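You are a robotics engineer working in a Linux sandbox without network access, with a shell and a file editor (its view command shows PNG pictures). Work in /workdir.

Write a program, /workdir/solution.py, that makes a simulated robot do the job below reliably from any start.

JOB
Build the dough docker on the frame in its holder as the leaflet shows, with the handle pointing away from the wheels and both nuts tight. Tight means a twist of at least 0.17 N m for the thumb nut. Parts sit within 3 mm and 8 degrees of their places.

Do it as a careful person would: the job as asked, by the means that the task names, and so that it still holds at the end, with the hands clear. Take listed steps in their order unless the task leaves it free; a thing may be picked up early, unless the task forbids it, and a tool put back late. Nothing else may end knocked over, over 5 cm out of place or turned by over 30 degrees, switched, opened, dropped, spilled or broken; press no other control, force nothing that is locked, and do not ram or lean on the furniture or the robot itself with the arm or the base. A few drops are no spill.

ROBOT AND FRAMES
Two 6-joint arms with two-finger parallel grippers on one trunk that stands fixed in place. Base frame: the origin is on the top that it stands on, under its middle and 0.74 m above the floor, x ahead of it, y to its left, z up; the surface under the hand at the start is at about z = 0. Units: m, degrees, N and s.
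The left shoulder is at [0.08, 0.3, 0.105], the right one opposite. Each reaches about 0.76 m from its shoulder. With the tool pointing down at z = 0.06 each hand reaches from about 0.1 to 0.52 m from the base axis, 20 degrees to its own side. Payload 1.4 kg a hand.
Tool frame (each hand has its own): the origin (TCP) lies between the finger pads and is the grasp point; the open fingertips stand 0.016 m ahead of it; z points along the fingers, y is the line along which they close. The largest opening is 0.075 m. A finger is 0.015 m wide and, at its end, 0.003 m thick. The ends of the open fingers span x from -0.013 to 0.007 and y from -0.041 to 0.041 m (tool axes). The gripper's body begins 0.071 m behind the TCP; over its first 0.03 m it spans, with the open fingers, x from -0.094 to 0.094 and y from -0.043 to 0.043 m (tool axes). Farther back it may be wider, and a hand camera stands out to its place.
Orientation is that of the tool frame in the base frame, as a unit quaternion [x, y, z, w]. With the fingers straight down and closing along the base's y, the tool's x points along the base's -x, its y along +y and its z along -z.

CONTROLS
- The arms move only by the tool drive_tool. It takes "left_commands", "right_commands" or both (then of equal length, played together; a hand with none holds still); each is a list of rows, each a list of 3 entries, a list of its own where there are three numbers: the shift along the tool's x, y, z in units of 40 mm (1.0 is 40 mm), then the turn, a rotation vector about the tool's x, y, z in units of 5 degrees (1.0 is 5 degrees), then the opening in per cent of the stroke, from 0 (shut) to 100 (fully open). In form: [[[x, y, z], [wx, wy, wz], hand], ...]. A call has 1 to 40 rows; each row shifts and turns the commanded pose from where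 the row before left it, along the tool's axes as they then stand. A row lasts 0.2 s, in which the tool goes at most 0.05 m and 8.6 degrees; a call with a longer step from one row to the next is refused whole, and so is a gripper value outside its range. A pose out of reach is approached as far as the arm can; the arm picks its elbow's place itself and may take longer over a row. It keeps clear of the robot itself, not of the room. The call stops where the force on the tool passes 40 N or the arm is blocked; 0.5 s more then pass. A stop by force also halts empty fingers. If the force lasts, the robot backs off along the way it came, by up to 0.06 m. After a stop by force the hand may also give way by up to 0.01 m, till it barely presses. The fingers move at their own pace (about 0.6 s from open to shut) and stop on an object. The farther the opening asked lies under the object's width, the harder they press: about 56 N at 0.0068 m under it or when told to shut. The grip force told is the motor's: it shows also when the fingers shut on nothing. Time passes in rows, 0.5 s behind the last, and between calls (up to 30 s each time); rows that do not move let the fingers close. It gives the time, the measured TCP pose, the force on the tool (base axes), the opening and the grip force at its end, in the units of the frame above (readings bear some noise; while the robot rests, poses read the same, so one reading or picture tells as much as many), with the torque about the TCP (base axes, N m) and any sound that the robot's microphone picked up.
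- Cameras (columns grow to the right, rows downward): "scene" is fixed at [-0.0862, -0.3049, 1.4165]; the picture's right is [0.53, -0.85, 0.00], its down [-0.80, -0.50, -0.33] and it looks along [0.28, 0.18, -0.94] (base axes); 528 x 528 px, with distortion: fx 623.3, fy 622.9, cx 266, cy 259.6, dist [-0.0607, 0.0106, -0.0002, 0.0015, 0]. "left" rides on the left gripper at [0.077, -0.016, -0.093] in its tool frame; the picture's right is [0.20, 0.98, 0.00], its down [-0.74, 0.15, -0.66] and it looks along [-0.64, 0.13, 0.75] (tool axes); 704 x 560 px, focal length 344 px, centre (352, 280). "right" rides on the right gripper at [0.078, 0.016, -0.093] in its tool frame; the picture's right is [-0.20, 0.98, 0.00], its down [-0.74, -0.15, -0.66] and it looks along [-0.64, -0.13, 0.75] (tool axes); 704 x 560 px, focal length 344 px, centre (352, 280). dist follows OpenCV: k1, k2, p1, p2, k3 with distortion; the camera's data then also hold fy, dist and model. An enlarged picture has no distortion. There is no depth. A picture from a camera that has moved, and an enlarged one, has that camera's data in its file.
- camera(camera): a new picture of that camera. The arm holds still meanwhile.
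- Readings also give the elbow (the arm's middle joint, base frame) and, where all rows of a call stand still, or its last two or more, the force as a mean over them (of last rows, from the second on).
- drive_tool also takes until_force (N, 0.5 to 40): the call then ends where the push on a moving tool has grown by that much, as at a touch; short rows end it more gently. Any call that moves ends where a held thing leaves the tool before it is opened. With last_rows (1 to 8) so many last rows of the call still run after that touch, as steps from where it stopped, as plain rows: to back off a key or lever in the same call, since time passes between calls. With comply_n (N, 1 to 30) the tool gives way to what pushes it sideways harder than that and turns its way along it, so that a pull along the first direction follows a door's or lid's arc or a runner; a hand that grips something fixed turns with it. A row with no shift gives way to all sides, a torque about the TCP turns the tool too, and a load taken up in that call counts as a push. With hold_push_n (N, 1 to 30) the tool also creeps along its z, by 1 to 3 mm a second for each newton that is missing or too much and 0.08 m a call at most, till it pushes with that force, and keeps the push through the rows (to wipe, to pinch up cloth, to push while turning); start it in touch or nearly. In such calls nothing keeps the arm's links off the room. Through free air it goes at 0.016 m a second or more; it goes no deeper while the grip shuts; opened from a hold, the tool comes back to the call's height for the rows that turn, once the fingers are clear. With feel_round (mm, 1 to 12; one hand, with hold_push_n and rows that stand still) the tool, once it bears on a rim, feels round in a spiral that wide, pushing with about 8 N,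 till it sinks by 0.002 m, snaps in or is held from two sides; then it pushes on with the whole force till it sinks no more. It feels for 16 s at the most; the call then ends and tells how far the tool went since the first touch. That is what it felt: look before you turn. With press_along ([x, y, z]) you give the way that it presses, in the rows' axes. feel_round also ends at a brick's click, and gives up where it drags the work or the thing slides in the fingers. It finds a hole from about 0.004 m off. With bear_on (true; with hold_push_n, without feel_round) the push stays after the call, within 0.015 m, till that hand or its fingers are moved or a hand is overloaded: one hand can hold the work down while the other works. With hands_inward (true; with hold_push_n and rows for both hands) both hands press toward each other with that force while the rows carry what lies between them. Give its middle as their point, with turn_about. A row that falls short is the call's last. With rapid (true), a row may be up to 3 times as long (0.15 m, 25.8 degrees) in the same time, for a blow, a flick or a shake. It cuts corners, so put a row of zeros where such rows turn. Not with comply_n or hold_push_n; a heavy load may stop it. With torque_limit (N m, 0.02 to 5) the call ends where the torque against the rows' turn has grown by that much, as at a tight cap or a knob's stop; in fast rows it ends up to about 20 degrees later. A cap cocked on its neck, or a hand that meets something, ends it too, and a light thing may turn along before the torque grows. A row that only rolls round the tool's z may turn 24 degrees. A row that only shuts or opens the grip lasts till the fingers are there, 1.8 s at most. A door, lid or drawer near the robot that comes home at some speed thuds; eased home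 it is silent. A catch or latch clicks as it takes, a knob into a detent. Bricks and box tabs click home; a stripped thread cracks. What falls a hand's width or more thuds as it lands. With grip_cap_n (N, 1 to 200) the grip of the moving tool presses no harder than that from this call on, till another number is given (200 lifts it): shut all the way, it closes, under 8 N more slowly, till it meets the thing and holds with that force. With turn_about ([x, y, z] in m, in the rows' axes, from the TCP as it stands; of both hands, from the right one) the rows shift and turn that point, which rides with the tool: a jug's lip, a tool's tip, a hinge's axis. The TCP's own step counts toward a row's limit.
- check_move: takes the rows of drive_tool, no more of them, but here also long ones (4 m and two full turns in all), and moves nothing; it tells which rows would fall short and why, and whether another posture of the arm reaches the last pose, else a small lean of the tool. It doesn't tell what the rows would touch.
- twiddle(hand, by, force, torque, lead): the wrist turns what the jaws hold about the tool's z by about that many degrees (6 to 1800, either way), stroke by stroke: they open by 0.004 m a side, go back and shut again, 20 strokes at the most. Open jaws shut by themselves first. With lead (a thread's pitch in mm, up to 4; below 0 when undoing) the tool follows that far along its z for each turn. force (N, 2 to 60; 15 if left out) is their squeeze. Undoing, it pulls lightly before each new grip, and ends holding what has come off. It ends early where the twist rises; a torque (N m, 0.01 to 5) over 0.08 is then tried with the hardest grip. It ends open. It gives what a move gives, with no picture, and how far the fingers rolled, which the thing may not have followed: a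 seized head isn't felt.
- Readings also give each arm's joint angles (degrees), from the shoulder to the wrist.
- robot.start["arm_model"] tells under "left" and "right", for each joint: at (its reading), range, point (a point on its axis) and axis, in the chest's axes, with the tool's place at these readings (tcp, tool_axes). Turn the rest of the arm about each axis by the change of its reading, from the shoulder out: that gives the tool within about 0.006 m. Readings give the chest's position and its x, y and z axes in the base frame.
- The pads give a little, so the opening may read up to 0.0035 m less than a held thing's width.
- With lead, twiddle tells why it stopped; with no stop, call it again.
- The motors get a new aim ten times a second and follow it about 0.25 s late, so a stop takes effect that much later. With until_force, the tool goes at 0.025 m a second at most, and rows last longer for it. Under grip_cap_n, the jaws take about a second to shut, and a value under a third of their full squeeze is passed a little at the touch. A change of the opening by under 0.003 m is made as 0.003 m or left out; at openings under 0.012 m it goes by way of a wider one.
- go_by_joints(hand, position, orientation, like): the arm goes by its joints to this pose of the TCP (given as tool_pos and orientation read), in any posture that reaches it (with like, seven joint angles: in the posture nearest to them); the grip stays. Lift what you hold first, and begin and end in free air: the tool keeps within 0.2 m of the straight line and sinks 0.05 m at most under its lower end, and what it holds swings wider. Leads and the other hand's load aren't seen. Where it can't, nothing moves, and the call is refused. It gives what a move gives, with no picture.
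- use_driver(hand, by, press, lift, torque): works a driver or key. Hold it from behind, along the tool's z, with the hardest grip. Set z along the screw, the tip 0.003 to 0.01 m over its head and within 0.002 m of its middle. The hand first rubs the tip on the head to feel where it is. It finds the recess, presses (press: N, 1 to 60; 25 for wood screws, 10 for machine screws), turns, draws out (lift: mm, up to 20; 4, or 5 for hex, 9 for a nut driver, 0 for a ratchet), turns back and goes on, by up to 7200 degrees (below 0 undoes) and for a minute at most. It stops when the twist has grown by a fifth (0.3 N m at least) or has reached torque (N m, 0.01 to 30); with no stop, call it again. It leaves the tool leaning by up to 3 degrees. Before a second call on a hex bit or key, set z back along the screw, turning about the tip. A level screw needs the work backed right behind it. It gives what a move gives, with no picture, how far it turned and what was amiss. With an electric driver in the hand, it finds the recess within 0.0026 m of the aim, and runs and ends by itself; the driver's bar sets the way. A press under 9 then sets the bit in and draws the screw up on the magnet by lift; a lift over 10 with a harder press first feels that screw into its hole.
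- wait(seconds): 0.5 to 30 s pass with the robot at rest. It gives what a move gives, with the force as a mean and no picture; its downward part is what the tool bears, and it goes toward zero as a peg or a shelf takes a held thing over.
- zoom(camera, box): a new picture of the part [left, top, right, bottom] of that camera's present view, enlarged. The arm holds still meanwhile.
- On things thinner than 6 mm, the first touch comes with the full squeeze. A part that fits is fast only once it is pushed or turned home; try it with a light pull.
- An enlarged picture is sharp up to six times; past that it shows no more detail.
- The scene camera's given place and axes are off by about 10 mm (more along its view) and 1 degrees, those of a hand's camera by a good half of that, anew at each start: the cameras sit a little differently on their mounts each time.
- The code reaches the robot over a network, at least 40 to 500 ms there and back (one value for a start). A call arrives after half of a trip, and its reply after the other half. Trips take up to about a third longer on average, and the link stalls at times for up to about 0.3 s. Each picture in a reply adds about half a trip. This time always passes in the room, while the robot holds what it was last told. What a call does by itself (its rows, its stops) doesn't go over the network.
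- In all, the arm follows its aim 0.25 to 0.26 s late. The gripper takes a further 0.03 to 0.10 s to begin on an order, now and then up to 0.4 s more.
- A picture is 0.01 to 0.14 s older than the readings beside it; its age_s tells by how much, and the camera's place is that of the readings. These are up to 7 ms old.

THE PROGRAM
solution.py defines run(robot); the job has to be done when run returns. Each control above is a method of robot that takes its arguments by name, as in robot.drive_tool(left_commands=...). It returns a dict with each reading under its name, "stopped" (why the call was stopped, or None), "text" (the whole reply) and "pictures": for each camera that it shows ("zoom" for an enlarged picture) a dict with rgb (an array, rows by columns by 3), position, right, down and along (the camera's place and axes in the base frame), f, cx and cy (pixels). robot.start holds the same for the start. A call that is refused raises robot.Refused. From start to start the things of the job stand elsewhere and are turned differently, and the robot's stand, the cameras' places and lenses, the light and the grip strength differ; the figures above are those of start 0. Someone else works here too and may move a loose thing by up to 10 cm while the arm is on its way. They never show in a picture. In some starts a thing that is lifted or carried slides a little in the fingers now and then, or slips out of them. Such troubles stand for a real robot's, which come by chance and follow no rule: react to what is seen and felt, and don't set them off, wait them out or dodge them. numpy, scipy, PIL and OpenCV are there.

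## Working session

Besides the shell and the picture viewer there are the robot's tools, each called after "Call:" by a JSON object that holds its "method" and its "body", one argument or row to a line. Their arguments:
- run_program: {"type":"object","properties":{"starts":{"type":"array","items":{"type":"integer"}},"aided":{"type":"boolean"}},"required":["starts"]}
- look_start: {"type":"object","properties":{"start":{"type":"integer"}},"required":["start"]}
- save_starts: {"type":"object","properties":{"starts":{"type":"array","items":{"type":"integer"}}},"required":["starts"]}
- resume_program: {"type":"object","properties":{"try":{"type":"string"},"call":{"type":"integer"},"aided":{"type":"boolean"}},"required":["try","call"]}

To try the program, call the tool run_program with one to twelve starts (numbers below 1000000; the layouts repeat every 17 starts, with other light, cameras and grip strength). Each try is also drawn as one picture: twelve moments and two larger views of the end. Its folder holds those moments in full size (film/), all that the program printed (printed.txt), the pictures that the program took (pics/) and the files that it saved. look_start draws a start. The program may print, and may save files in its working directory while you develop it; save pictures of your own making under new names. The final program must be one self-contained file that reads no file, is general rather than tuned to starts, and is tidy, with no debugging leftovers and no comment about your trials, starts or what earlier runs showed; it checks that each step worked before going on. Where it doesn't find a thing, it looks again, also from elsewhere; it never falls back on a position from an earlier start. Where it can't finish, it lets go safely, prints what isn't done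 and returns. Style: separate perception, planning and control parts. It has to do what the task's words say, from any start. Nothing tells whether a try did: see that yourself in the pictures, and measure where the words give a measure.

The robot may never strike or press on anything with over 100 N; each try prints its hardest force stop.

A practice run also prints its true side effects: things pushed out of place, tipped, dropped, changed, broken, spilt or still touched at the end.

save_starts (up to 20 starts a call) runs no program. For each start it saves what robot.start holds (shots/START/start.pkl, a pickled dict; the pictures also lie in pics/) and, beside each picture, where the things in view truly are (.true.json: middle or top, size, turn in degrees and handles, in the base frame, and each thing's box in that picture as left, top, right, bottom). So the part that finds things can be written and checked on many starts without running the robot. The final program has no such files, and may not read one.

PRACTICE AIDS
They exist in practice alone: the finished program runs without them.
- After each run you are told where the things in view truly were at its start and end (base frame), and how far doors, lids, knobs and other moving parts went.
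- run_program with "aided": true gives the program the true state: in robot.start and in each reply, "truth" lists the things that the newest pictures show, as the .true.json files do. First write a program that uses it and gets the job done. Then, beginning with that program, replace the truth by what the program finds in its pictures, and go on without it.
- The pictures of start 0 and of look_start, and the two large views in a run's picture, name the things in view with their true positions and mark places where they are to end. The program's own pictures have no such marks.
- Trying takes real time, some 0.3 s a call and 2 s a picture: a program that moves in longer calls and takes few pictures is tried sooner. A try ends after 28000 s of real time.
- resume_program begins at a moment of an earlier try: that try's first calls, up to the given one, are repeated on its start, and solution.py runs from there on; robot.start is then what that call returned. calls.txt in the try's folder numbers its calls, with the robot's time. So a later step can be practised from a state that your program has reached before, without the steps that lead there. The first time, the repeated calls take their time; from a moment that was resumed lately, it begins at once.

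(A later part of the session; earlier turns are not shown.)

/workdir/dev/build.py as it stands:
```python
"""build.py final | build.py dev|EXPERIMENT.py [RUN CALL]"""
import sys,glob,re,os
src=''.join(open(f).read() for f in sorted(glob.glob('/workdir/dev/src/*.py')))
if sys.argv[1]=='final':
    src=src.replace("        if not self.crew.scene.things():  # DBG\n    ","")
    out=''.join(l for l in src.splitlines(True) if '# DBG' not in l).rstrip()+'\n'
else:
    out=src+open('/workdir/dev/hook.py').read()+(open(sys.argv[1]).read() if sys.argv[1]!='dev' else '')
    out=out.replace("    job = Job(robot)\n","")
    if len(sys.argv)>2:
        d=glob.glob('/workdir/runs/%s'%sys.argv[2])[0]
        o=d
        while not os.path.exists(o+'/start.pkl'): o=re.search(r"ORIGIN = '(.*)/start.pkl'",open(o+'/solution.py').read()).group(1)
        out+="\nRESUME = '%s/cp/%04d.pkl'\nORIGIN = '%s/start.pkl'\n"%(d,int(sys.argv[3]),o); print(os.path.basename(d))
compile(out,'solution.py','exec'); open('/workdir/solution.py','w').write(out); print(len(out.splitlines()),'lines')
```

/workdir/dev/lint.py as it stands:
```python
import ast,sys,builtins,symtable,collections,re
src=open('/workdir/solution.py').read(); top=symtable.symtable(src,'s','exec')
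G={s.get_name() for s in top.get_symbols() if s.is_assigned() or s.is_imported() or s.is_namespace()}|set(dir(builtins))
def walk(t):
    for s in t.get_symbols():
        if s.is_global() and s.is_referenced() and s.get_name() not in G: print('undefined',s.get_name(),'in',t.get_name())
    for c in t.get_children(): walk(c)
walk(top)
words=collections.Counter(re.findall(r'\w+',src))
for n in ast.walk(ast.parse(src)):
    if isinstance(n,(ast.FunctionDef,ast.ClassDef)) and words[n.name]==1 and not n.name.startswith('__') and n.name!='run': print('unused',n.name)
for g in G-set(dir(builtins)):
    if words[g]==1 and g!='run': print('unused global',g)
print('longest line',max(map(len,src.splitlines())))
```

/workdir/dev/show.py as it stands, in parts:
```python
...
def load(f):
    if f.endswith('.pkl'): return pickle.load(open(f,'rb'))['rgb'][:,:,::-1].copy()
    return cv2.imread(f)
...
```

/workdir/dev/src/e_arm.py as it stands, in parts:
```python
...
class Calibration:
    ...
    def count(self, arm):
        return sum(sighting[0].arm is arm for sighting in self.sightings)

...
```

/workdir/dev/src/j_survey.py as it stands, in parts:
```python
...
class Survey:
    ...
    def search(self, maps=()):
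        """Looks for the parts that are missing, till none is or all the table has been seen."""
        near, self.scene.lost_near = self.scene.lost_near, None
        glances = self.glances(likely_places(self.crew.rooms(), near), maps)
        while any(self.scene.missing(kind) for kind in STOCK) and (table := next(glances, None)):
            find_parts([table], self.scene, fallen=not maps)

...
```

```bash
cd /workdir/dev; for r in ../runs/034*; do grep -E "TIGHTEN" $r/log.txt | sed 's/ nut \[.*//' | awk -v r=${r: -3} '{$1="";$2="";$3=""; print r,$0}'; done; for r in ../runs/034*; do echo -n "${r: -3} "; for t in SETBACK EDGE STIR TOUCH glance STROKE " from"; do echo -n "$t $(grep -c "$t" $r/log.txt) "; done; grep " mount" $r/log.txt | awk '{printf "%s ",$5}'; grep astray $r/log.txt | sed 's/.*\[//;s/\]//' | awk '{d=sqrt($1*$1+$2*$2+$3*$3); if(d>m)m=d} END{print "astray",m}'; done
```

```text
157    0.05 [0.0, 0.29, 0.26, 0.34, 0.38] 48.5
157    0.08 [0.0, 0.11, 0.3, 0.19, 0.25, 0.26, 0.19, 0.21] 45.1
157    0.04 [0.0, 0.29, 0.37] 49.1
163    0.06 [0.0, 0.17, 0.35, 0.28, 0.27, 0.34, 0.31, 0.23] 44.8
163    0.06 [0.0, 0.39, 0.6] 46.1
163    0.1 [0.0, 0.42, 0.22, 0.42, 0.38] 49.3
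164    0.07 [0.0, 0.15, 0.24, 0.13, 0.21, 0.26, 0.34, 0.39] 58.1
164    0.07 [0.0, 0.14, 0.17, 0.46, 0.34] 56.3
166    0.04 [0.0, 0.24, 0.23, 0.42, 0.37] 59.7
166    0.06 [0.0, 0.04, 0.08, 0.06, 0.14, 0.18, 0.19, 0.24] 54.9
166    0.04 [0.0, 0.16, 0.25, 0.33, 0.32] 57.9
167    0.05 [0.0, 0.25, 0.37, 0.42] 56.5
167    0.05 [0.0, 0.16, 0.39, 0.36] 49.5
168    0.05 [0.0, 0.23, 0.25, 0.29, 0.35, 0.45] 57.1
168    0.1 [0.0, 0.11, 0.1, 0.16, 0.2, 0.22, 0.27, 0.48] 51.2
168    0.05 [0.0, 0.49, 0.56] 57.8
169    0.05 [0.0, 0.19, 0.25, 0.29, 0.33, 0.42] 46.0
169    0.06 [0.0, 0.21, 0.06, 0.42, 0.63] 51.6
176    0.07 [0.0, 0.19, 0.18, 0.24, 0.25, 0.2, 0.1, 0.46] 48.4
176    0.08 [0.0, 0.34, 0.64] 52.6
176    0.07 [0.0, 0.17, 0.2, 0.38, 0.37] 52.6
177    0.06 [0.0, 0.32, 0.38] 58.2
177    0.06 [0.0, 0.12, 0.24, 0.37, 0.42] 49.9
178    0.06 [0.0, 0.26, 0.29, 0.3, 0.44, 0.34] 55.2
178    0.05 [0.0, 0.4, 0.23, 0.31, 0.39, 0.41] 59.3
157 SETBACK 0 EDGE 27 STIR 2 TOUCH 0 glance 0 STROKE 36  from 14 0.63 0.61 astray 3.41906
163 SETBACK 1 EDGE 27 STIR 5 TOUCH 1 glance 1 STROKE 38  from 14 0.66 0.59 astray 3.30606
164 SETBACK 1 EDGE 27 STIR 0 TOUCH 0 glance 1 STROKE 39  from 13 0.65 0.61 astray 3.19218
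166 SETBACK 0 EDGE 27 STIR 3 TOUCH 1 glance 0 STROKE 37  from 14 0.67 0.66 astray 3.13688
167 SETBACK 0 EDGE 27 STIR 0 TOUCH 0 glance 0 STROKE 32  from 13 0.65 0.62 astray 3.14166
168 SETBACK 0 EDGE 27 STIR 2 TOUCH 0 glance 0 STROKE 37  from 13 0.65 0.62 astray 3.98748
169 SETBACK 0 EDGE 29 STIR 2 TOUCH 1 glance 0 STROKE 37  from 22 0.66 0.63 astray 3.00832
176 SETBACK 0 EDGE 27 STIR 2 TOUCH 0 glance 0 STROKE 39  from 19 0.63 0.63 astray 3.36006
177 SETBACK 0 EDGE 28 STIR 6 TOUCH 1 glance 0 STROKE 38  from 19 0.64 0.63 astray 4.64004
178 SETBACK 0 EDGE 27 STIR 3 TOUCH 1 glance 0 STROKE 36  from 17 0.66 0.58 astray 4.41928
```

```bash
cd /workdir/dev; cat > t59.py <<'EOF'
import re,glob,sys,pickle,os
for d in sorted(glob.glob('/workdir/runs/%s*'%sys.argv[1])):
    L=[l for l in open(d+'/log.txt') if ' STROKE ' in l or 'TIGHTEN' in l]
    pk=sorted((int(os.path.basename(f)[:4]),f) for f in glob.glob(d+'/dbg/*.pkl'))
    def yaws(call,after):
        c=[f for n,f in pk if n>call] if after else [f for n,f in pk if n<call][::-1]
        if not c: return []
        t=pickle.load(open(c[0],'rb'))['truth']
        return sorted((round(x['centre'][1],2),x['yaw']) for x in t if x['name']=='thumb nut' and x['centre'][2]>.14)
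    for l in L:
        if 'TIGHTEN' not in l: continue
        call=int(l.split()[0]); r=re.search(r'\[(.*?)\]',l).group(1); a,b=dict(yaws(call,0)),dict(yaws(call,1))
        turn=[round((a[k]-b[k]+180)%360-180) for k in a if k in b]
        print(d[-3:],'hand',5*(r.count(',')),'nut',max(turn) if turn else '?',r[5:])
EOF
python3 t59.py 034
```

```text
157 hand 20 nut 18 0.29, 0.26, 0.34, 0.38
157 hand 35 nut 23 0.11, 0.3, 0.19, 0.25, 0.26, 0.19, 0.21
157 hand 10 nut 9 0.29, 0.37
163 hand 35 nut 20 0.17, 0.35, 0.28, 0.27, 0.34, 0.31, 0.23
163 hand 10 nut 8 0.39, 0.6
163 hand 20 nut 17 0.42, 0.22, 0.42, 0.38
164 hand 35 nut 19 0.15, 0.24, 0.13, 0.21, 0.26, 0.34, 0.39
164 hand 20 nut 19 0.14, 0.17, 0.46, 0.34
166 hand 20 nut 9 0.24, 0.23, 0.42, 0.37
166 hand 35 nut 33 0.04, 0.08, 0.06, 0.14, 0.18, 0.19, 0.24
166 hand 20 nut 14 0.16, 0.25, 0.33, 0.32
167 hand 15 nut 12 0.25, 0.37, 0.42
167 hand 15 nut 13 0.16, 0.39, 0.36
168 hand 25 nut 22 0.23, 0.25, 0.29, 0.35, 0.45
168 hand 35 nut 33 0.11, 0.1, 0.16, 0.2, 0.22, 0.27, 0.48
168 hand 10 nut 8 0.49, 0.56
169 hand 25 nut 22 0.19, 0.25, 0.29, 0.33, 0.42
169 hand 20 nut 2 0.21, 0.06, 0.42, 0.63
176 hand 35 nut 18 0.19, 0.18, 0.24, 0.25, 0.2, 0.1, 0.46
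176 hand 10 nut 8 0.34, 0.64
176 hand 20 nut 18 0.17, 0.2, 0.38, 0.37
177 hand 10 nut 8 0.32, 0.38
177 hand 20 nut 11 0.12, 0.24, 0.37, 0.42
178 hand 25 nut 21 0.26, 0.29, 0.3, 0.44, 0.34
178 hand 25 nut 22 0.4, 0.23, 0.31, 0.39, 0.41
```

```bash
cd /workdir/dev; export OMP_NUM_THREADS=1; python3 build.py final; python3 lint.py; wc -l /workdir/solution.py; grep -n "truth\|DBG\|open(" /workdir/solution.py | head
```

```text
2641 lines
longest line 120
2641 /workdir/solution.py
```

```bash
cd /workdir/dev; grep -n "class Screwing" src/l_mount.py; sed -n "$(grep -n 'class Screwing' src/l_mount.py | cut -d: -f1),\$p" src/l_mount.py
```

```text
267:class Screwing(Mounting):
class Screwing(Mounting):
    """Sets a nut on its stud, turns it down stroke by stroke, and tightens it while it measures the twist."""

    span = SHORT_STROKE      # of a long stroke
    frames = ()              # the frame as found from both ends of that stroke

    def put_on(self):
        self.aim()
        self.pass_edge(STUD_TOP, NUT_SINKS + 2)
        self.level = STUD_TOP - NUT_SINKS

    def return_to_nut(self):
        """Gets round the nut anew, with the hand and the grip that have the most room to turn it."""
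        self.hand.open_to(NUT_CLEAR)
        self.withdraw()
        hand, grip, seat = self.free_hand(self.step)
        self.seat, hand.hold, hand.asked = inverse(self.scene.frame) @ seat, inverse(grip), NUT_CLEAR
        self.come_back(hand, (6, 0))

    def stroke_span(self):
        """How far the hand has room to turn clockwise."""
        angles = np.arange(0, 200, 5)
        room = self.crew.room(self.hand, margin=2)
        poses = [[self.tool_at(height, -angle, self.scene.frame) for angle in angles]
                 for height in (self.step.z, STUD_TOP)]
        cost = room.cost(np.array(poses), NUT_CLEAR).max(0)
        easy = np.cumprod(np.isfinite(cost) & (cost <= max(8, cost[0] + 1))).sum()
        if not easy or angles[easy - 1] < SHORT_STROKE:
            raise Setback("the hand has no room to turn the nut")
        return angles[easy - 1]

    def fasten(self, afresh):
        if afresh or distance(self.hand.tool, self.tool_at(self.level)) > 10 * MM:
            self.return_to_nut()
        self.dismiss_watcher()
        self.span, self.frames = self.stroke_span(), [self.frame, self.frame]
        total, wanted, snug = 0, TIGHT_TWIST, False
        for count in itertools.count():
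            if snug:
                twist = self.tighten(wanted)
                if twist >= wanted:
                    return True
                snug = twist > SNUG_TORQUE / 2
                wanted = max(LEAST_TWIST, wanted - 0.04 * snug)
            else:
                snug = self.long_stroke()
            total += max(self.turned(), 30)
            if total > MOST_TURNS * 360:
                raise Unfinished("the thumb nut does not come tight")
            if self.turned() > self.span - 5 and count % 6 == 0:
                self.look_from(1)
            self.swing(self.turned(), 0)
            self.look_from(0)

    def swing(self, start, end, push=0.0, pace=1.0, opening=None, **options):
        """Turns the hand round the stud between those angles of the stroke, bearing down by the push (mm)."""
        poses = [self.tool_at(self.level - push, -angle, blend(*self.frames, angle / self.span))
                 for angle in np.linspace(start, end, 25)]
        return self.hand.follow(self.hand.arm.joints_for(np.array(poses)), pace, opening, **options)

    def turned(self):
        """The hand's angle in the stroke."""
        angle = yaw_of(self.frame @ self.seat) - yaw_of(self.hand.tool @ self.hand.hold)
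        return np.clip(wrap(angle - 90) + 90, 0, self.span)

    def twist(self):
        """The torque about the nut's axis against the hand's turn, with the arm's friction in it."""
        hand = self.hand
        lever = (hand.tool - hand.tool @ hand.hold)[:3, 3]
        return (hand.reply[f"{hand.side}_wrist_torque"] + np.cross(lever, hand.reply[f"{hand.side}_wrist_force"]))[2]

    def look_from(self, end):
        """Finds the nut's height and the frame anew, from the first (0) or the last (1) pose of the stroke."""
        found = self.sight_on_post(self.hand, self.frames[end], self.level - 2, self.level + 2)
        if found:
            self.level, self.frames[end] = found[0], blend(self.frames[end], found[1], 0.7)

    def long_stroke(self):
        """Turns the nut as far as the hand can, and lets go; tells whether it came snug on its seat."""
        push = 2.0 if self.level > STUD_TOP - NUT_SINKS - 0.6 else 0.3
        pace, squeeze = (0.9, 6.5) if self.level > self.step.z + 0.9 else (0.5, 10)
        stopped = self.swing(0, self.span, push, pace, NUT.width - squeeze, grip_cap_n=200, torque_limit=SNUG_TORQUE)
        resists = "torque" in (stopped or "") or self.twist() > SNUG_TORQUE
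        note("STROKE", round(self.turned()), "of", self.span, self.hand.opening, self.twist(), self.level, bool(stopped), tru("nut", "frame"))  # DBG
        self.level = max(self.step.z, self.level - NUT_PITCH * self.turned() / 360)
        self.hand.open_to(NUT_CLEAR)
        return resists and self.level < self.step.z + 1.5

    def twists(self):
        """Makes a short stroke in small steps, and reads the twist after each."""
        for angle in np.arange(0, SHORT_STROKE, SMALL_STEP):
            self.swing(angle, angle + SMALL_STEP, 0.3, 0.2)
            yield self.twist()

    def tighten(self, wanted):
        """Turns the nut on till two readings running show the wanted twist, and lets go; tells the twist reached."""
        friction = np.median(list(self.twists()))
        self.swing(SHORT_STROKE, 0, 0.3)
        self.hand.open_to(NUT.width - 10)
        readings = [0.0]
        for twist in self.twists():
            readings.append(twist - friction)
            if min(readings[-2:]) >= wanted:
                break
        note("TIGHTEN", friction, [round(float(r), 2) for r in readings], self.hand.reply[self.hand.side + "_grip_force"], tru("nut", "frame"))  # DBG
        self.hand.open_to(NUT_CLEAR)
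        return min(readings[-2:])
```

Call:
{"method": "run_program", "body": {
  "starts": [179,180,181,182,183,184,185,186,187,188],
  "aided": false
}}

```text
start 179: the program ran to its end; ended at 1144 s after 744 calls; force stops 0; side effects: none; picture: runs/035_start179/film.png
truly, at the start (base frame, m): docker wheel middle [0.516, 0.452, 0.007], turned 69.0 degrees; spacer ring middle [0.272, 0.106, 0.005], turned -57.0 degrees; docker wheel middle [0.32, 0.04, 0.007], turned -10.0 degrees; spacer ring middle [0.384, 0.265, 0.005], turned -133.0 degrees; docker wheel middle [0.309, 0.321, 0.007], turned 159.0 degrees; spacer ring middle [0.55, 0.252, 0.005], turned -92.0 degrees; docker wheel middle [0.578, 0.169, 0.007], turned -159.0 degrees; spacer ring middle [0.488, 0.219, 0.005], turned 13.0 degrees; docker wheel middle [0.513, 0.322, 0.007], turned 68.0 degrees; long sleeve middle [0.525, -0.504, 0.021], turned 127.0 degrees; long sleeve middle [0.351, -0.375, 0.021], turned 78.0 degrees; docker handle middle [0.44, -0.184, 0.013], turned -130.0 degrees; top link middle [0.346, -0.221, 0.016], turned -88.0 degrees; thumb nut middle [0.269, -0.159, 0.009], turned 123.0 degrees; thumb nut middle [0.496, -0.328, 0.009], turned 58.0 degrees; docker frame middle [0.45, -0.01, 0.081], turned -90.0 degrees
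truly, at the end (base frame, m): docker wheel middle [0.45, 0.016, 0.123], turned -6.0 degrees; spacer ring middle [0.45, 0.016, 0.111], turned -78.0 degrees; docker wheel middle [0.451, 0.016, 0.028], turned -4.0 degrees; spacer ring middle [0.45, 0.016, 0.064], turned -165.0 degrees; docker wheel middle [0.45, 0.016, 0.099], turned 103.0 degrees; spacer ring middle [0.45, 0.016, 0.087], turned -122.0 degrees; docker wheel middle [0.45, 0.016, 0.052], turned 175.0 degrees; spacer ring middle [0.45, 0.016, 0.04], turned -18.0 degrees; docker wheel middle [0.45, 0.016, 0.076], turned 31.0 degrees; long sleeve middle [0.449, -0.037, 0.042], turned -164.0 degrees; long sleeve middle [0.45, -0.036, 0.111], turned 128.0 degrees; docker handle middle [0.449, -0.092, 0.077], turned -91.0 degrees; top link middle [0.45, -0.01, 0.137], turned -91.0 degrees; thumb nut middle [0.45, 0.016, 0.149], turned 170.0 degrees; thumb nut middle [0.45, -0.036, 0.149], turned 97.0 degrees
The dough docker is built, and both nuts are tight.

start 180: the program ran to its end; ended at 1364 s after 831 calls; force stops 0; side effects: none; picture: runs/035_start180/film.png
truly, at the start (base frame, m): docker wheel middle [0.377, 0.097, 0.007], turned 146.0 degrees; spacer ring middle [0.292, 0.058, 0.005], turned 99.0 degrees; docker wheel middle [0.655, 0.279, 0.007], turned 44.0 degrees; spacer ring middle [0.294, -0.052, 0.005], turned 93.0 degrees; docker wheel middle [0.363, 0.224, 0.007], turned 121.0 degrees; spacer ring middle [0.509, 0.193, 0.005], turned 108.0 degrees; docker wheel middle [0.398, 0.359, 0.007], turned -85.0 degrees; spacer ring middle [0.536, 0.114, 0.005], turned 111.0 degrees; docker wheel middle [0.269, 0.464, 0.007], turned -135.0 degrees; long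 sleeve middle [0.285, -0.132, 0.021], turned 138.0 degrees; long sleeve middle [0.492, -0.247, 0.021], turned -169.0 degrees; docker handle middle [0.478, -0.406, 0.013], turned 42.0 degrees; top link middle [0.345, -0.22, 0.016], turned -90.0 degrees; thumb nut middle [0.52, -0.125, 0.009], turned -92.0 degrees; thumb nut middle [0.537, -0.305, 0.009], turned -23.0 degrees; docker frame middle [0.45, -0.01, 0.081], turned -90.0 degrees
truly, at the end (base frame, m): docker wheel middle [0.45, 0.016, 0.028], turned 139.0 degrees; spacer ring middle [0.45, 0.016, 0.111], turned 81.0 degrees; docker wheel middle [0.451, 0.016, 0.123], turned 5.0 degrees; spacer ring middle [0.45, 0.016, 0.087], turned 112.0 degrees; docker wheel middle [0.451, 0.015, 0.099], turned 113.0 degrees; spacer ring middle [0.451, 0.016, 0.064], turned 88.0 degrees; docker wheel middle [0.45, 0.016, 0.076], turned -138.0 degrees; spacer ring middle [0.45, 0.016, 0.04], turned 101.0 degrees; docker wheel middle [0.45, 0.016, 0.052], turned 150.0 degrees; long sleeve middle [0.449, -0.037, 0.042], turned 148.0 degrees; long sleeve middle [0.45, -0.036, 0.111], turned -137.0 degrees; docker handle middle [0.449, -0.092, 0.077], turned -91.0 degrees; top link middle [0.45, -0.011, 0.137], turned -91.0 degrees; thumb nut middle [0.45, -0.036, 0.149], turned -133.0 degrees; thumb nut middle [0.45, 0.016, 0.149], turned 29.0 degrees
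wheel on the round post, 48 mm up: the wheel is not where it was seen
handle on the square post, 43 mm up: stopped in row 4 (left hand): the held thing left the tool; the commanded pose is now the measured one
the left hand has lost a handle
handle on the square post, 43 mm up: stopped in row 6 (left hand): the held thing left the tool; the commanded pose is now the measured one
the left hand has lost a handle
top link on both studs, 112 mm up: stopped in row 4 (left hand): the held thing left the tool; the commanded pose is now the measured one
the left hand has lost a top link
top link on both studs, 112 mm up: no hand can take the top link where it is thought to lie
The dough docker is built, and both nuts are tight.

start 181: the program ran to its end; ended at 1271 s after 822 calls; force stops 0; side effects: none; picture: runs/035_start181/film.png
truly, at the start (base frame, m): docker wheel middle [0.446, 0.248, 0.007], turned -86.0 degrees; spacer ring middle [0.456, -0.193, 0.005], turned 97.0 degrees; docker wheel middle [0.271, 0.233, 0.007], turned 141.0 degrees; spacer ring middle [0.419, 0.113, 0.005], turned 143.0 degrees; docker wheel middle [0.125, 0.072, 0.007], turned 54.0 degrees; spacer ring middle [0.322, -0.007, 0.005], turned -146.0 degrees; docker wheel middle [0.339, 0.162, 0.007], turned -95.0 degrees; spacer ring middle [0.229, 0.148, 0.005], turned -43.0 degrees; docker wheel middle [0.239, -0.06, 0.007], turned -112.0 degrees; long sleeve middle [0.711, -0.201, 0.021], turned -121.0 degrees; long sleeve middle [0.458, -0.295, 0.021], turned -173.0 degrees; docker handle middle [0.368, -0.101, 0.013], turned 109.0 degrees; top link middle [0.541, -0.265, 0.016], turned -45.0 degrees; thumb nut middle [0.632, -0.239, 0.009], turned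 42.0 degrees; thumb nut middle [0.675, -0.426, 0.009], turned 45.0 degrees; docker frame middle [0.467, -0.042, 0.081], turned -45.0 degrees
truly, at the end (base frame, m): docker wheel middle [0.449, -0.024, 0.123], turned -110.0 degrees; spacer ring middle [0.449, -0.024, 0.087], turned 110.0 degrees; docker wheel middle [0.449, -0.024, 0.028], turned 106.0 degrees; spacer ring middle [0.449, -0.024, 0.04], turned 127.0 degrees; docker wheel middle [0.449, -0.024, 0.076], turned -3.0 degrees; spacer ring middle [0.449, -0.024, 0.111], turned -153.0 degrees; docker wheel middle [0.449, -0.024, 0.052], turned -108.0 degrees; spacer ring middle [0.449, -0.024, 0.064], turned -79.0 degrees; docker wheel middle [0.449, -0.024, 0.099], turned -147.0 degrees; long sleeve middle [0.485, -0.061, 0.111], turned -107.0 degrees; long sleeve middle [0.485, -0.061, 0.042], turned -109.0 degrees; docker handle middle [0.524, -0.101, 0.077], turned -46.0 degrees; top link middle [0.467, -0.043, 0.137], turned 134.0 degrees; thumb nut middle [0.449, -0.024, 0.149], turned 71.0 degrees; thumb nut middle [0.485, -0.061, 0.149], turned 92.0 degrees
The dough docker is built, and both nuts are tight.

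start 182: the program ran to its end; ended at 1262 s after 779 calls; force stops 0; side effects: none; picture: runs/035_start182/film.png
truly, at the start (base frame, m): docker wheel middle [0.415, 0.255, 0.007], turned -134.0 degrees; spacer ring middle [0.352, 0.129, 0.005], turned -21.0 degrees; docker wheel middle [0.512, 0.154, 0.007], turned 73.0 degrees; spacer ring middle [0.313, 0.028, 0.005], turned 73.0 degrees; docker wheel middle [0.302, 0.466, 0.007], turned 110.0 degrees; spacer ring middle [0.514, 0.38, 0.005], turned 50.0 degrees; docker wheel middle [0.318, 0.217, 0.007], turned 123.0 degrees; spacer ring middle [0.296, 0.297, 0.005], turned 144.0 degrees; docker wheel middle [0.224, 0.345, 0.007], turned -37.0 degrees; long sleeve middle [0.364, -0.012, 0.021], turned -39.0 degrees; long sleeve middle [0.38, -0.065, 0.021], turned -71.0 degrees; docker handle middle [0.194, -0.101, 0.013], turned 91.0 degrees; top link middle [0.345, -0.17, 0.016], turned -90.0 degrees; thumb nut middle [0.54, -0.354, 0.009], turned -146.0 degrees; thumb nut middle [0.47, -0.462, 0.009], turned 31.0 degrees; docker frame middle [0.45, 0.04, 0.081], turned -90.0 degrees
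truly, at the end (base frame, m): docker wheel middle [0.45, 0.066, 0.099], turned -174.0 degrees; spacer ring middle [0.45, 0.066, 0.111], turned -20.0 degrees; docker wheel middle [0.45, 0.066, 0.076], turned 77.0 degrees; spacer ring middle [0.45, 0.066, 0.064], turned 92.0 degrees; docker wheel middle [0.45, 0.066, 0.028], turned 42.0 degrees; spacer ring middle [0.451, 0.065, 0.04], turned 12.0 degrees; docker wheel middle [0.451, 0.066, 0.052], turned 113.0 degrees; spacer ring middle [0.45, 0.066, 0.087], turned 115.0 degrees; docker wheel middle [0.45, 0.066, 0.123], turned -29.0 degrees; long sleeve middle [0.45, 0.014, 0.042], turned -27.0 degrees; long sleeve middle [0.45, 0.014, 0.111], turned -62.0 degrees; docker handle middle [0.449, -0.043, 0.077], turned -91.0 degrees; top link middle [0.45, 0.039, 0.137], turned -91.0 degrees; thumb nut middle [0.45, 0.014, 0.149], turned -92.0 degrees; thumb nut middle [0.45, 0.066, 0.149], turned -178.0 degrees
The dough docker is built, and both nuts are tight.

start 183: the program ran to its end; ended at 1237 s after 811 calls; force stops 0; side effects: none; picture: runs/035_start183/film.png
truly, at the start (base frame, m): docker wheel middle [0.234, 0.101, 0.007], turned -137.0 degrees; spacer ring middle [0.504, 0.031, 0.005], turned 84.0 degrees; docker wheel middle [0.412, -0.243, 0.007], turned 112.0 degrees; spacer ring middle [0.368, 0.199, 0.005], turned -166.0 degrees; docker wheel middle [0.13, 0.039, 0.007], turned -46.0 degrees; spacer ring middle [0.132, 0.164, 0.005], turned -54.0 degrees; docker wheel middle [0.331, -0.155, 0.007], turned -152.0 degrees; spacer ring middle [0.2, 0.202, 0.005], turned -117.0 degrees; docker wheel middle [0.419, 0.12, 0.007], turned -62.0 degrees; long sleeve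 middle [0.353, 0.015, 0.021], turned -25.0 degrees; long sleeve middle [0.382, -0.111, 0.021], turned 4.0 degrees; docker handle middle [0.669, -0.461, 0.013], turned -69.0 degrees; top link middle [0.534, -0.264, 0.016], turned -41.0 degrees; thumb nut middle [0.391, -0.32, 0.009], turned -55.0 degrees; thumb nut middle [0.564, -0.156, 0.009], turned -68.0 degrees; docker frame middle [0.467, -0.042, 0.081], turned -45.0 degrees
truly, at the end (base frame, m): docker wheel middle [0.449, -0.024, 0.076], turned 178.0 degrees; spacer ring middle [0.448, -0.024, 0.04], turned 78.0 degrees; docker wheel middle [0.449, -0.024, 0.099], turned 141.0 degrees; spacer ring middle [0.449, -0.024, 0.064], turned 168.0 degrees; docker wheel middle [0.448, -0.024, 0.123], turned -112.0 degrees; spacer ring middle [0.448, -0.024, 0.111], turned -52.0 degrees; docker wheel middle [0.449, -0.024, 0.052], turned -145.0 degrees; spacer ring middle [0.449, -0.024, 0.087], turned -76.0 degrees; docker wheel middle [0.448, -0.024, 0.028], turned -71.0 degrees; long sleeve middle [0.485, -0.061, 0.042], turned -12.0 degrees; long sleeve middle [0.485, -0.061, 0.111], turned 7.0 degrees; docker handle middle [0.525, -0.101, 0.077], turned -45.0 degrees; top link middle [0.467, -0.043, 0.137], turned 134.0 degrees; thumb nut middle [0.448, -0.024, 0.149], turned -13.0 degrees; thumb nut middle [0.485, -0.061, 0.149], turned -90.0 degrees; steel roller middle [-0.194, 0.592, 0.026], turned -135.0 degrees
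wheel on the round post, 48 mm up: the wheel is not where it was seen
The dough docker is built, and both nuts are tight.

start 184: the program ran to its end; ended at 1233 s after 734 calls; force stops 0; side effects: none; picture: runs/035_start184/film.png
truly, at the start (base frame, m): docker wheel middle [0.479, -0.063, 0.007], turned -31.0 degrees; spacer ring middle [0.29, -0.096, 0.005], turned -83.0 degrees; docker wheel middle [0.555, 0.268, 0.007], turned 65.0 degrees; spacer ring middle [0.467, 0.174, 0.005], turned 158.0 degrees; docker wheel middle [0.22, 0.158, 0.007], turned 110.0 degrees; spacer ring middle [0.447, 0.096, 0.005], turned 27.0 degrees; docker wheel middle [0.387, 0.249, 0.007], turned -157.0 degrees; spacer ring middle [0.313, 0.116, 0.005], turned 140.0 degrees; docker wheel middle [0.355, 0.435, 0.007], turned 16.0 degrees; long sleeve middle [0.208, -0.333, 0.021], turned 113.0 degrees; docker handle middle [0.394, -0.324, 0.013], turned -134.0 degrees; top link middle [0.298, -0.278, 0.016], turned -97.0 degrees; thumb nut middle [0.267, -0.505, 0.009], turned -23.0 degrees; thumb nut middle [0.241, -0.213, 0.009], turned 67.0 degrees; docker frame middle [0.4, -0.06, 0.081], turned -90.0 degrees; leaflet middle [0.64, -0.023, 0.133], turned -91.0 degrees
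truly, at the end (base frame, m): docker wheel middle [0.4, -0.034, 0.123], turned -101.0 degrees; spacer ring middle [0.401, -0.034, 0.111], turned -81.0 degrees; docker wheel middle [0.4, -0.034, 0.028], turned 31.0 degrees; spacer ring middle [0.4, -0.034, 0.064], turned 138.0 degrees; docker wheel middle [0.401, -0.034, 0.099], turned 76.0 degrees; spacer ring middle [0.401, -0.034, 0.04], turned -6.0 degrees; docker wheel middle [0.4, -0.034, 0.052], turned 165.0 degrees; spacer ring middle [0.401, -0.034, 0.087], turned 131.0 degrees; docker wheel middle [0.4, -0.034, 0.076], turned -40.0 degrees; long sleeve middle [0.4, -0.086, 0.111], turned -174.0 degrees; long sleeve middle [0.4, -0.086, 0.042], turned 92.0 degrees; docker handle middle [0.397, -0.142, 0.077], turned -92.0 degrees; top link middle [0.4, -0.06, 0.137], turned -90.0 degrees; thumb nut middle [0.4, -0.034, 0.149], turned 95.0 degrees; thumb nut middle [0.4, -0.086, 0.149], turned 61.0 degrees; feed bridge middle [0.18, 0.82, 0.045], turned -93.0 degrees
thumb nut on the round post, 120 mm up: the hand has no room to turn the nut
The dough docker is built, and both nuts are tight.

start 185: the program ran to its end; ended at 1529 s after 760 calls; force stops 0; side effects: none; picture: runs/035_start185/film.png
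truly, at the start (base frame, m): docker wheel middle [0.513, 0.299, 0.007], turned -109.0 degrees; spacer ring middle [0.411, -0.09, 0.005], turned -76.0 degrees; docker wheel middle [0.17, 0.218, 0.007], turned 180.0 degrees; spacer ring middle [0.521, 0.233, 0.005], turned 122.0 degrees; docker wheel middle [0.23, 0.121, 0.007], turned 172.0 degrees; spacer ring middle [0.47, 0.218, 0.005], turned 34.0 degrees; docker wheel middle [0.351, 0.034, 0.007], turned 3.0 degrees; spacer ring middle [0.175, 0.398, 0.005], turned -102.0 degrees; docker wheel middle [0.327, 0.569, 0.007], turned -78.0 degrees; long sleeve middle [0.424, -0.225, 0.021], turned -98.0 degrees; long sleeve middle [0.18, -0.139, 0.021], turned -26.0 degrees; docker handle middle [0.5, -0.095, 0.013], turned 132.0 degrees; top link middle [0.345, -0.12, 0.016], turned -90.0 degrees; thumb nut middle [0.534, -0.215, 0.009], turned -71.0 degrees; thumb nut middle [0.269, -0.175, 0.009], turned -146.0 degrees; docker frame middle [0.45, 0.09, 0.081], turned -90.0 degrees
truly, at the end (base frame, m): docker wheel middle [0.45, 0.115, 0.028], turned -128.0 degrees; spacer ring middle [0.45, 0.115, 0.087], turned -58.0 degrees; docker wheel middle [0.45, 0.115, 0.123], turned 158.0 degrees; spacer ring middle [0.45, 0.116, 0.064], turned 102.0 degrees; docker wheel middle [0.451, 0.115, 0.076], turned -154.0 degrees; spacer ring middle [0.451, 0.116, 0.04], turned 24.0 degrees; docker wheel middle [0.45, 0.115, 0.052], turned 15.0 degrees; spacer ring middle [0.451, 0.115, 0.111], turned 169.0 degrees; docker wheel middle [0.45, 0.115, 0.099], turned -155.0 degrees; long sleeve middle [0.45, 0.063, 0.042], turned -58.0 degrees; long sleeve middle [0.45, 0.064, 0.111], turned 43.0 degrees; docker handle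 middle [0.449, 0.008, 0.077], turned -90.0 degrees; top link middle [0.45, 0.09, 0.137], turned -91.0 degrees; thumb nut middle [0.45, 0.064, 0.149], turned 29.0 degrees; thumb nut middle [0.45, 0.116, 0.149], turned -88.0 degrees
The dough docker is built, and both nuts are tight.

start 186: the program ran to its end; ended at 1515 s after 816 calls; force stops 0; side effects: none; picture: runs/035_start186/film.png
truly, at the start (base frame, m): docker wheel middle [0.411, 0.103, 0.007], turned -111.0 degrees; spacer ring middle [0.37, 0.463, 0.005], turned 73.0 degrees; docker wheel middle [0.291, -0.011, 0.007], turned 101.0 degrees; spacer ring middle [0.452, 0.198, 0.005], turned -149.0 degrees; docker wheel middle [0.315, 0.322, 0.007], turned 75.0 degrees; spacer ring middle [0.341, -0.093, 0.005], turned 142.0 degrees; docker wheel middle [0.355, 0.201, 0.007], turned 126.0 degrees; spacer ring middle [0.157, 0.141, 0.005], turned -34.0 degrees; docker wheel middle [0.583, 0.374, 0.007], turned 102.0 degrees; long sleeve middle [0.417, -0.183, 0.021], turned 177.0 degrees; long sleeve middle [0.408, -0.128, 0.021], turned 20.0 degrees; docker handle middle [0.528, -0.033, 0.013], turned 88.0 degrees; top link middle [0.347, -0.213, 0.016], turned -86.0 degrees; thumb nut middle [0.353, -0.356, 0.009], turned 162.0 degrees; docker frame middle [0.45, -0.01, 0.081], turned -90.0 degrees; leaflet middle [0.674, -0.049, 0.133], turned -90.0 degrees
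truly, at the end (base frame, m): docker wheel middle [0.45, 0.016, 0.099], turned -112.0 degrees; spacer ring middle [0.451, 0.016, 0.04], turned 13.0 degrees; docker wheel middle [0.451, 0.016, 0.076], turned 103.0 degrees; spacer ring middle [0.451, 0.016, 0.087], turned -177.0 degrees; docker wheel middle [0.45, 0.016, 0.052], turned 32.0 degrees; spacer ring middle [0.45, 0.016, 0.064], turned 152.0 degrees; docker wheel middle [0.45, 0.016, 0.028], turned 104.0 degrees; spacer ring middle [0.45, 0.016, 0.111], turned 14.0 degrees; docker wheel middle [0.45, 0.016, 0.123], turned 66.0 degrees; long sleeve middle [0.449, -0.036, 0.042], turned -143.0 degrees; long sleeve middle [0.45, -0.036, 0.111], turned 48.0 degrees; docker handle middle [0.449, -0.092, 0.077], turned -90.0 degrees; top link middle [0.45, -0.01, 0.137], turned -91.0 degrees; thumb nut middle [0.45, -0.036, 0.149], turned -101.0 degrees; thumb nut middle [0.45, 0.016, 0.149], turned -134.0 degrees; feed bridge middle [0.23, 0.87, 0.045], turned -93.0 degrees
handle on the square post, 43 mm up: stopped in row 4 (left hand): the held thing left the tool; the commanded pose is now the measured one
the left hand has lost a handle
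thumb nut on the square post, 120 mm up: the hand has no room to turn the nut
The dough docker is built, and both nuts are tight.

start 187: the program ran to its end; ended at 1432 s after 788 calls; force stops 0; side effects: none; picture: runs/035_start187/film.png
truly, at the start (base frame, m): docker wheel middle [0.524, -0.135, 0.007], turned 58.0 degrees; spacer ring middle [0.41, 0.391, 0.005], turned -180.0 degrees; spacer ring middle [0.305, 0.243, 0.005], turned 13.0 degrees; docker wheel middle [0.233, 0.193, 0.007], turned 3.0 degrees; spacer ring middle [0.366, 0.233, 0.005], turned -22.0 degrees; docker wheel middle [0.312, 0.147, 0.007], turned -101.0 degrees; spacer ring middle [0.312, 0.311, 0.005], turned 64.0 degrees; docker wheel middle [0.445, 0.131, 0.007], turned -150.0 degrees; long sleeve middle [0.366, -0.412, 0.021], turned -48.0 degrees; long sleeve middle [0.593, -0.406, 0.021], turned -81.0 degrees; docker handle middle [0.405, -0.136, 0.013], turned 98.0 degrees; top link middle [0.345, -0.22, 0.016], turned -90.0 degrees; thumb nut middle [0.501, -0.296, 0.009], turned 165.0 degrees; thumb nut middle [0.287, -0.088, 0.009], turned 102.0 degrees; docker frame middle [0.45, -0.01, 0.081], turned -90.0 degrees; leaflet middle [0.688, -0.044, 0.133], turned -90.0 degrees
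truly, at the end (base frame, m): docker wheel middle [0.45, 0.015, 0.099], turned 85.0 degrees; spacer ring middle [0.45, 0.015, 0.087], turned 131.0 degrees; docker wheel middle [0.45, 0.016, 0.052], turned 77.0 degrees; spacer ring middle [0.45, 0.016, 0.04], turned -8.0 degrees; docker wheel middle [0.45, 0.015, 0.123], turned -69.0 degrees; spacer ring middle [0.45, 0.015, 0.064], turned -43.0 degrees; docker wheel middle [0.45, 0.015, 0.028], turned -102.0 degrees; spacer ring middle [0.45, 0.015, 0.111], turned 23.0 degrees; docker wheel middle [0.45, 0.015, 0.076], turned -175.0 degrees; long sleeve middle [0.45, -0.036, 0.111], turned 13.0 degrees; long sleeve middle [0.449, -0.036, 0.042], turned -23.0 degrees; docker handle middle [0.449, -0.092, 0.077], turned -91.0 degrees; top link middle [0.45, -0.01, 0.137], turned -91.0 degrees; thumb nut middle [0.45, -0.036, 0.149], turned -143.0 degrees; thumb nut middle [0.45, 0.016, 0.149], turned 136.0 degrees
The dough docker is built, and both nuts are tight.

start 188: the program ran to its end; ended at 1271 s after 767 calls; force stops 0; side effects: none; picture: runs/035_start188/film.png
truly, at the start (base frame, m): docker wheel middle [0.453, 0.191, 0.007], turned -119.0 degrees; docker wheel middle [0.262, 0.0, 0.007], turned -136.0 degrees; spacer ring middle [0.466, 0.109, 0.005], turned 133.0 degrees; docker wheel middle [0.378, 0.353, 0.007], turned -110.0 degrees; spacer ring middle [0.621, 0.353, 0.005], turned 134.0 degrees; docker wheel middle [0.377, 0.065, 0.007], turned 175.0 degrees; spacer ring middle [0.519, 0.323, 0.005], turned 30.0 degrees; docker wheel middle [0.35, 0.477, 0.007], turned 41.0 degrees; long sleeve middle [0.345, -0.003, 0.021], turned -95.0 degrees; long sleeve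 middle [0.545, -0.261, 0.021], turned 147.0 degrees; docker handle middle [0.459, -0.185, 0.013], turned -81.0 degrees; top link middle [0.339, -0.226, 0.016], turned -91.0 degrees; thumb nut middle [0.548, -0.043, 0.009], turned -52.0 degrees; thumb nut middle [0.38, -0.351, 0.009], turned -157.0 degrees; docker frame middle [0.45, -0.01, 0.081], turned -90.0 degrees; leaflet middle [0.684, -0.019, 0.133], turned -91.0 degrees
truly, at the end (base frame, m): docker wheel middle [0.45, 0.016, 0.028], turned -137.0 degrees; spacer ring middle [0.45, 0.016, 0.111], turned 134.0 degrees; docker wheel middle [0.45, 0.016, 0.099], turned -113.0 degrees; spacer ring middle [0.45, 0.016, 0.04], turned 123.0 degrees; docker wheel middle [0.45, 0.016, 0.123], turned -139.0 degrees; spacer ring middle [0.45, 0.016, 0.064], turned 94.0 degrees; docker wheel middle [0.45, 0.016, 0.052], turned -174.0 degrees; spacer ring middle [0.45, 0.016, 0.087], turned -12.0 degrees; docker wheel middle [0.45, 0.016, 0.076], turned -31.0 degrees; long sleeve middle [0.45, -0.036, 0.111], turned -108.0 degrees; long sleeve middle [0.45, -0.036, 0.042], turned -164.0 degrees; docker handle middle [0.449, -0.092, 0.077], turned -91.0 degrees; top link middle [0.45, -0.011, 0.137], turned -91.0 degrees; thumb nut middle [0.45, -0.036, 0.149], turned -93.0 degrees; thumb nut middle [0.45, 0.016, 0.149], turned -108.0 degrees
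thumb nut on the round post, 120 mm up: the thumb nut is not where it was seen
The dough docker is built, and both nuts are tight.
```

View /workdir/runs/035_start180/film.png

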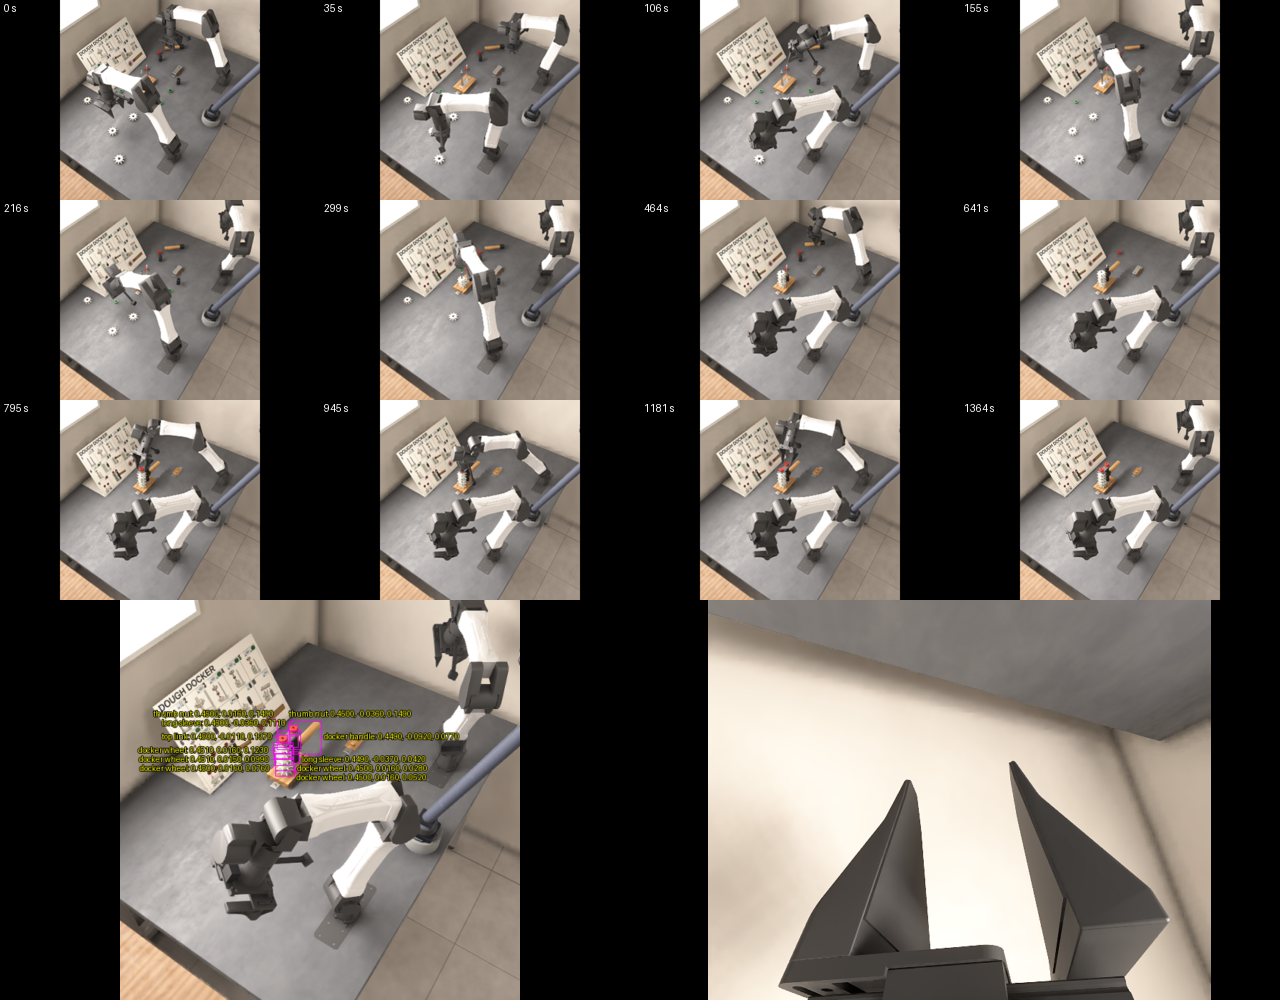

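```bash
cd /workdir/runs; ls 035_start180 | head; grep -n -i "left the tool\|thud\|crack\|stopped" 035_start180/calls.txt | cut -c1-260 | head -40; echo; grep -n -i "left the tool\|thud\|crack" 035_start186/calls.txt | cut -c1-260 | head; for d in 035_start*; do echo $d $(grep -c -i "thud" $d/calls.txt) $(grep -c -i "crack" $d/calls.txt); done; head -5 035_start180/calls.txt | cut -c1-300; cat 035_start180/printed.txt
```

```text
calls.txt
film
film.png
pics
printed.txt
solution.py

035_start179 0 0
035_start180 0 0
035_start181 0 0
035_start182 0 0
035_start183 0 0
035_start184 0 0
035_start185 0 0
035_start186 0 0
035_start187 0 0
035_start188 0 0
1 0.8 s drive_tool
2 1.0 s zoom
3 1.2 s camera
4 2.5 s drive_tool
5 2.6 s zoom
wheel on the round post, 48 mm up: the wheel is not where it was seen
handle on the square post, 43 mm up: stopped in row 4 (left hand): the held thing left the tool; the commanded pose is now the measured one
the left hand has lost a handle
handle on the square post, 43 mm up: stopped in row 6 (left hand): the held thing left the tool; the commanded pose is now the measured one
the left hand has lost a handle
top link on both studs, 112 mm up: stopped in row 4 (left hand): the held thing left the tool; the commanded pose is now the measured one
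the left hand has lost a top link
top link on both studs, 112 mm up: no hand can take the top link where it is thought to lie
The dough docker is built, and both nuts are tight.
```

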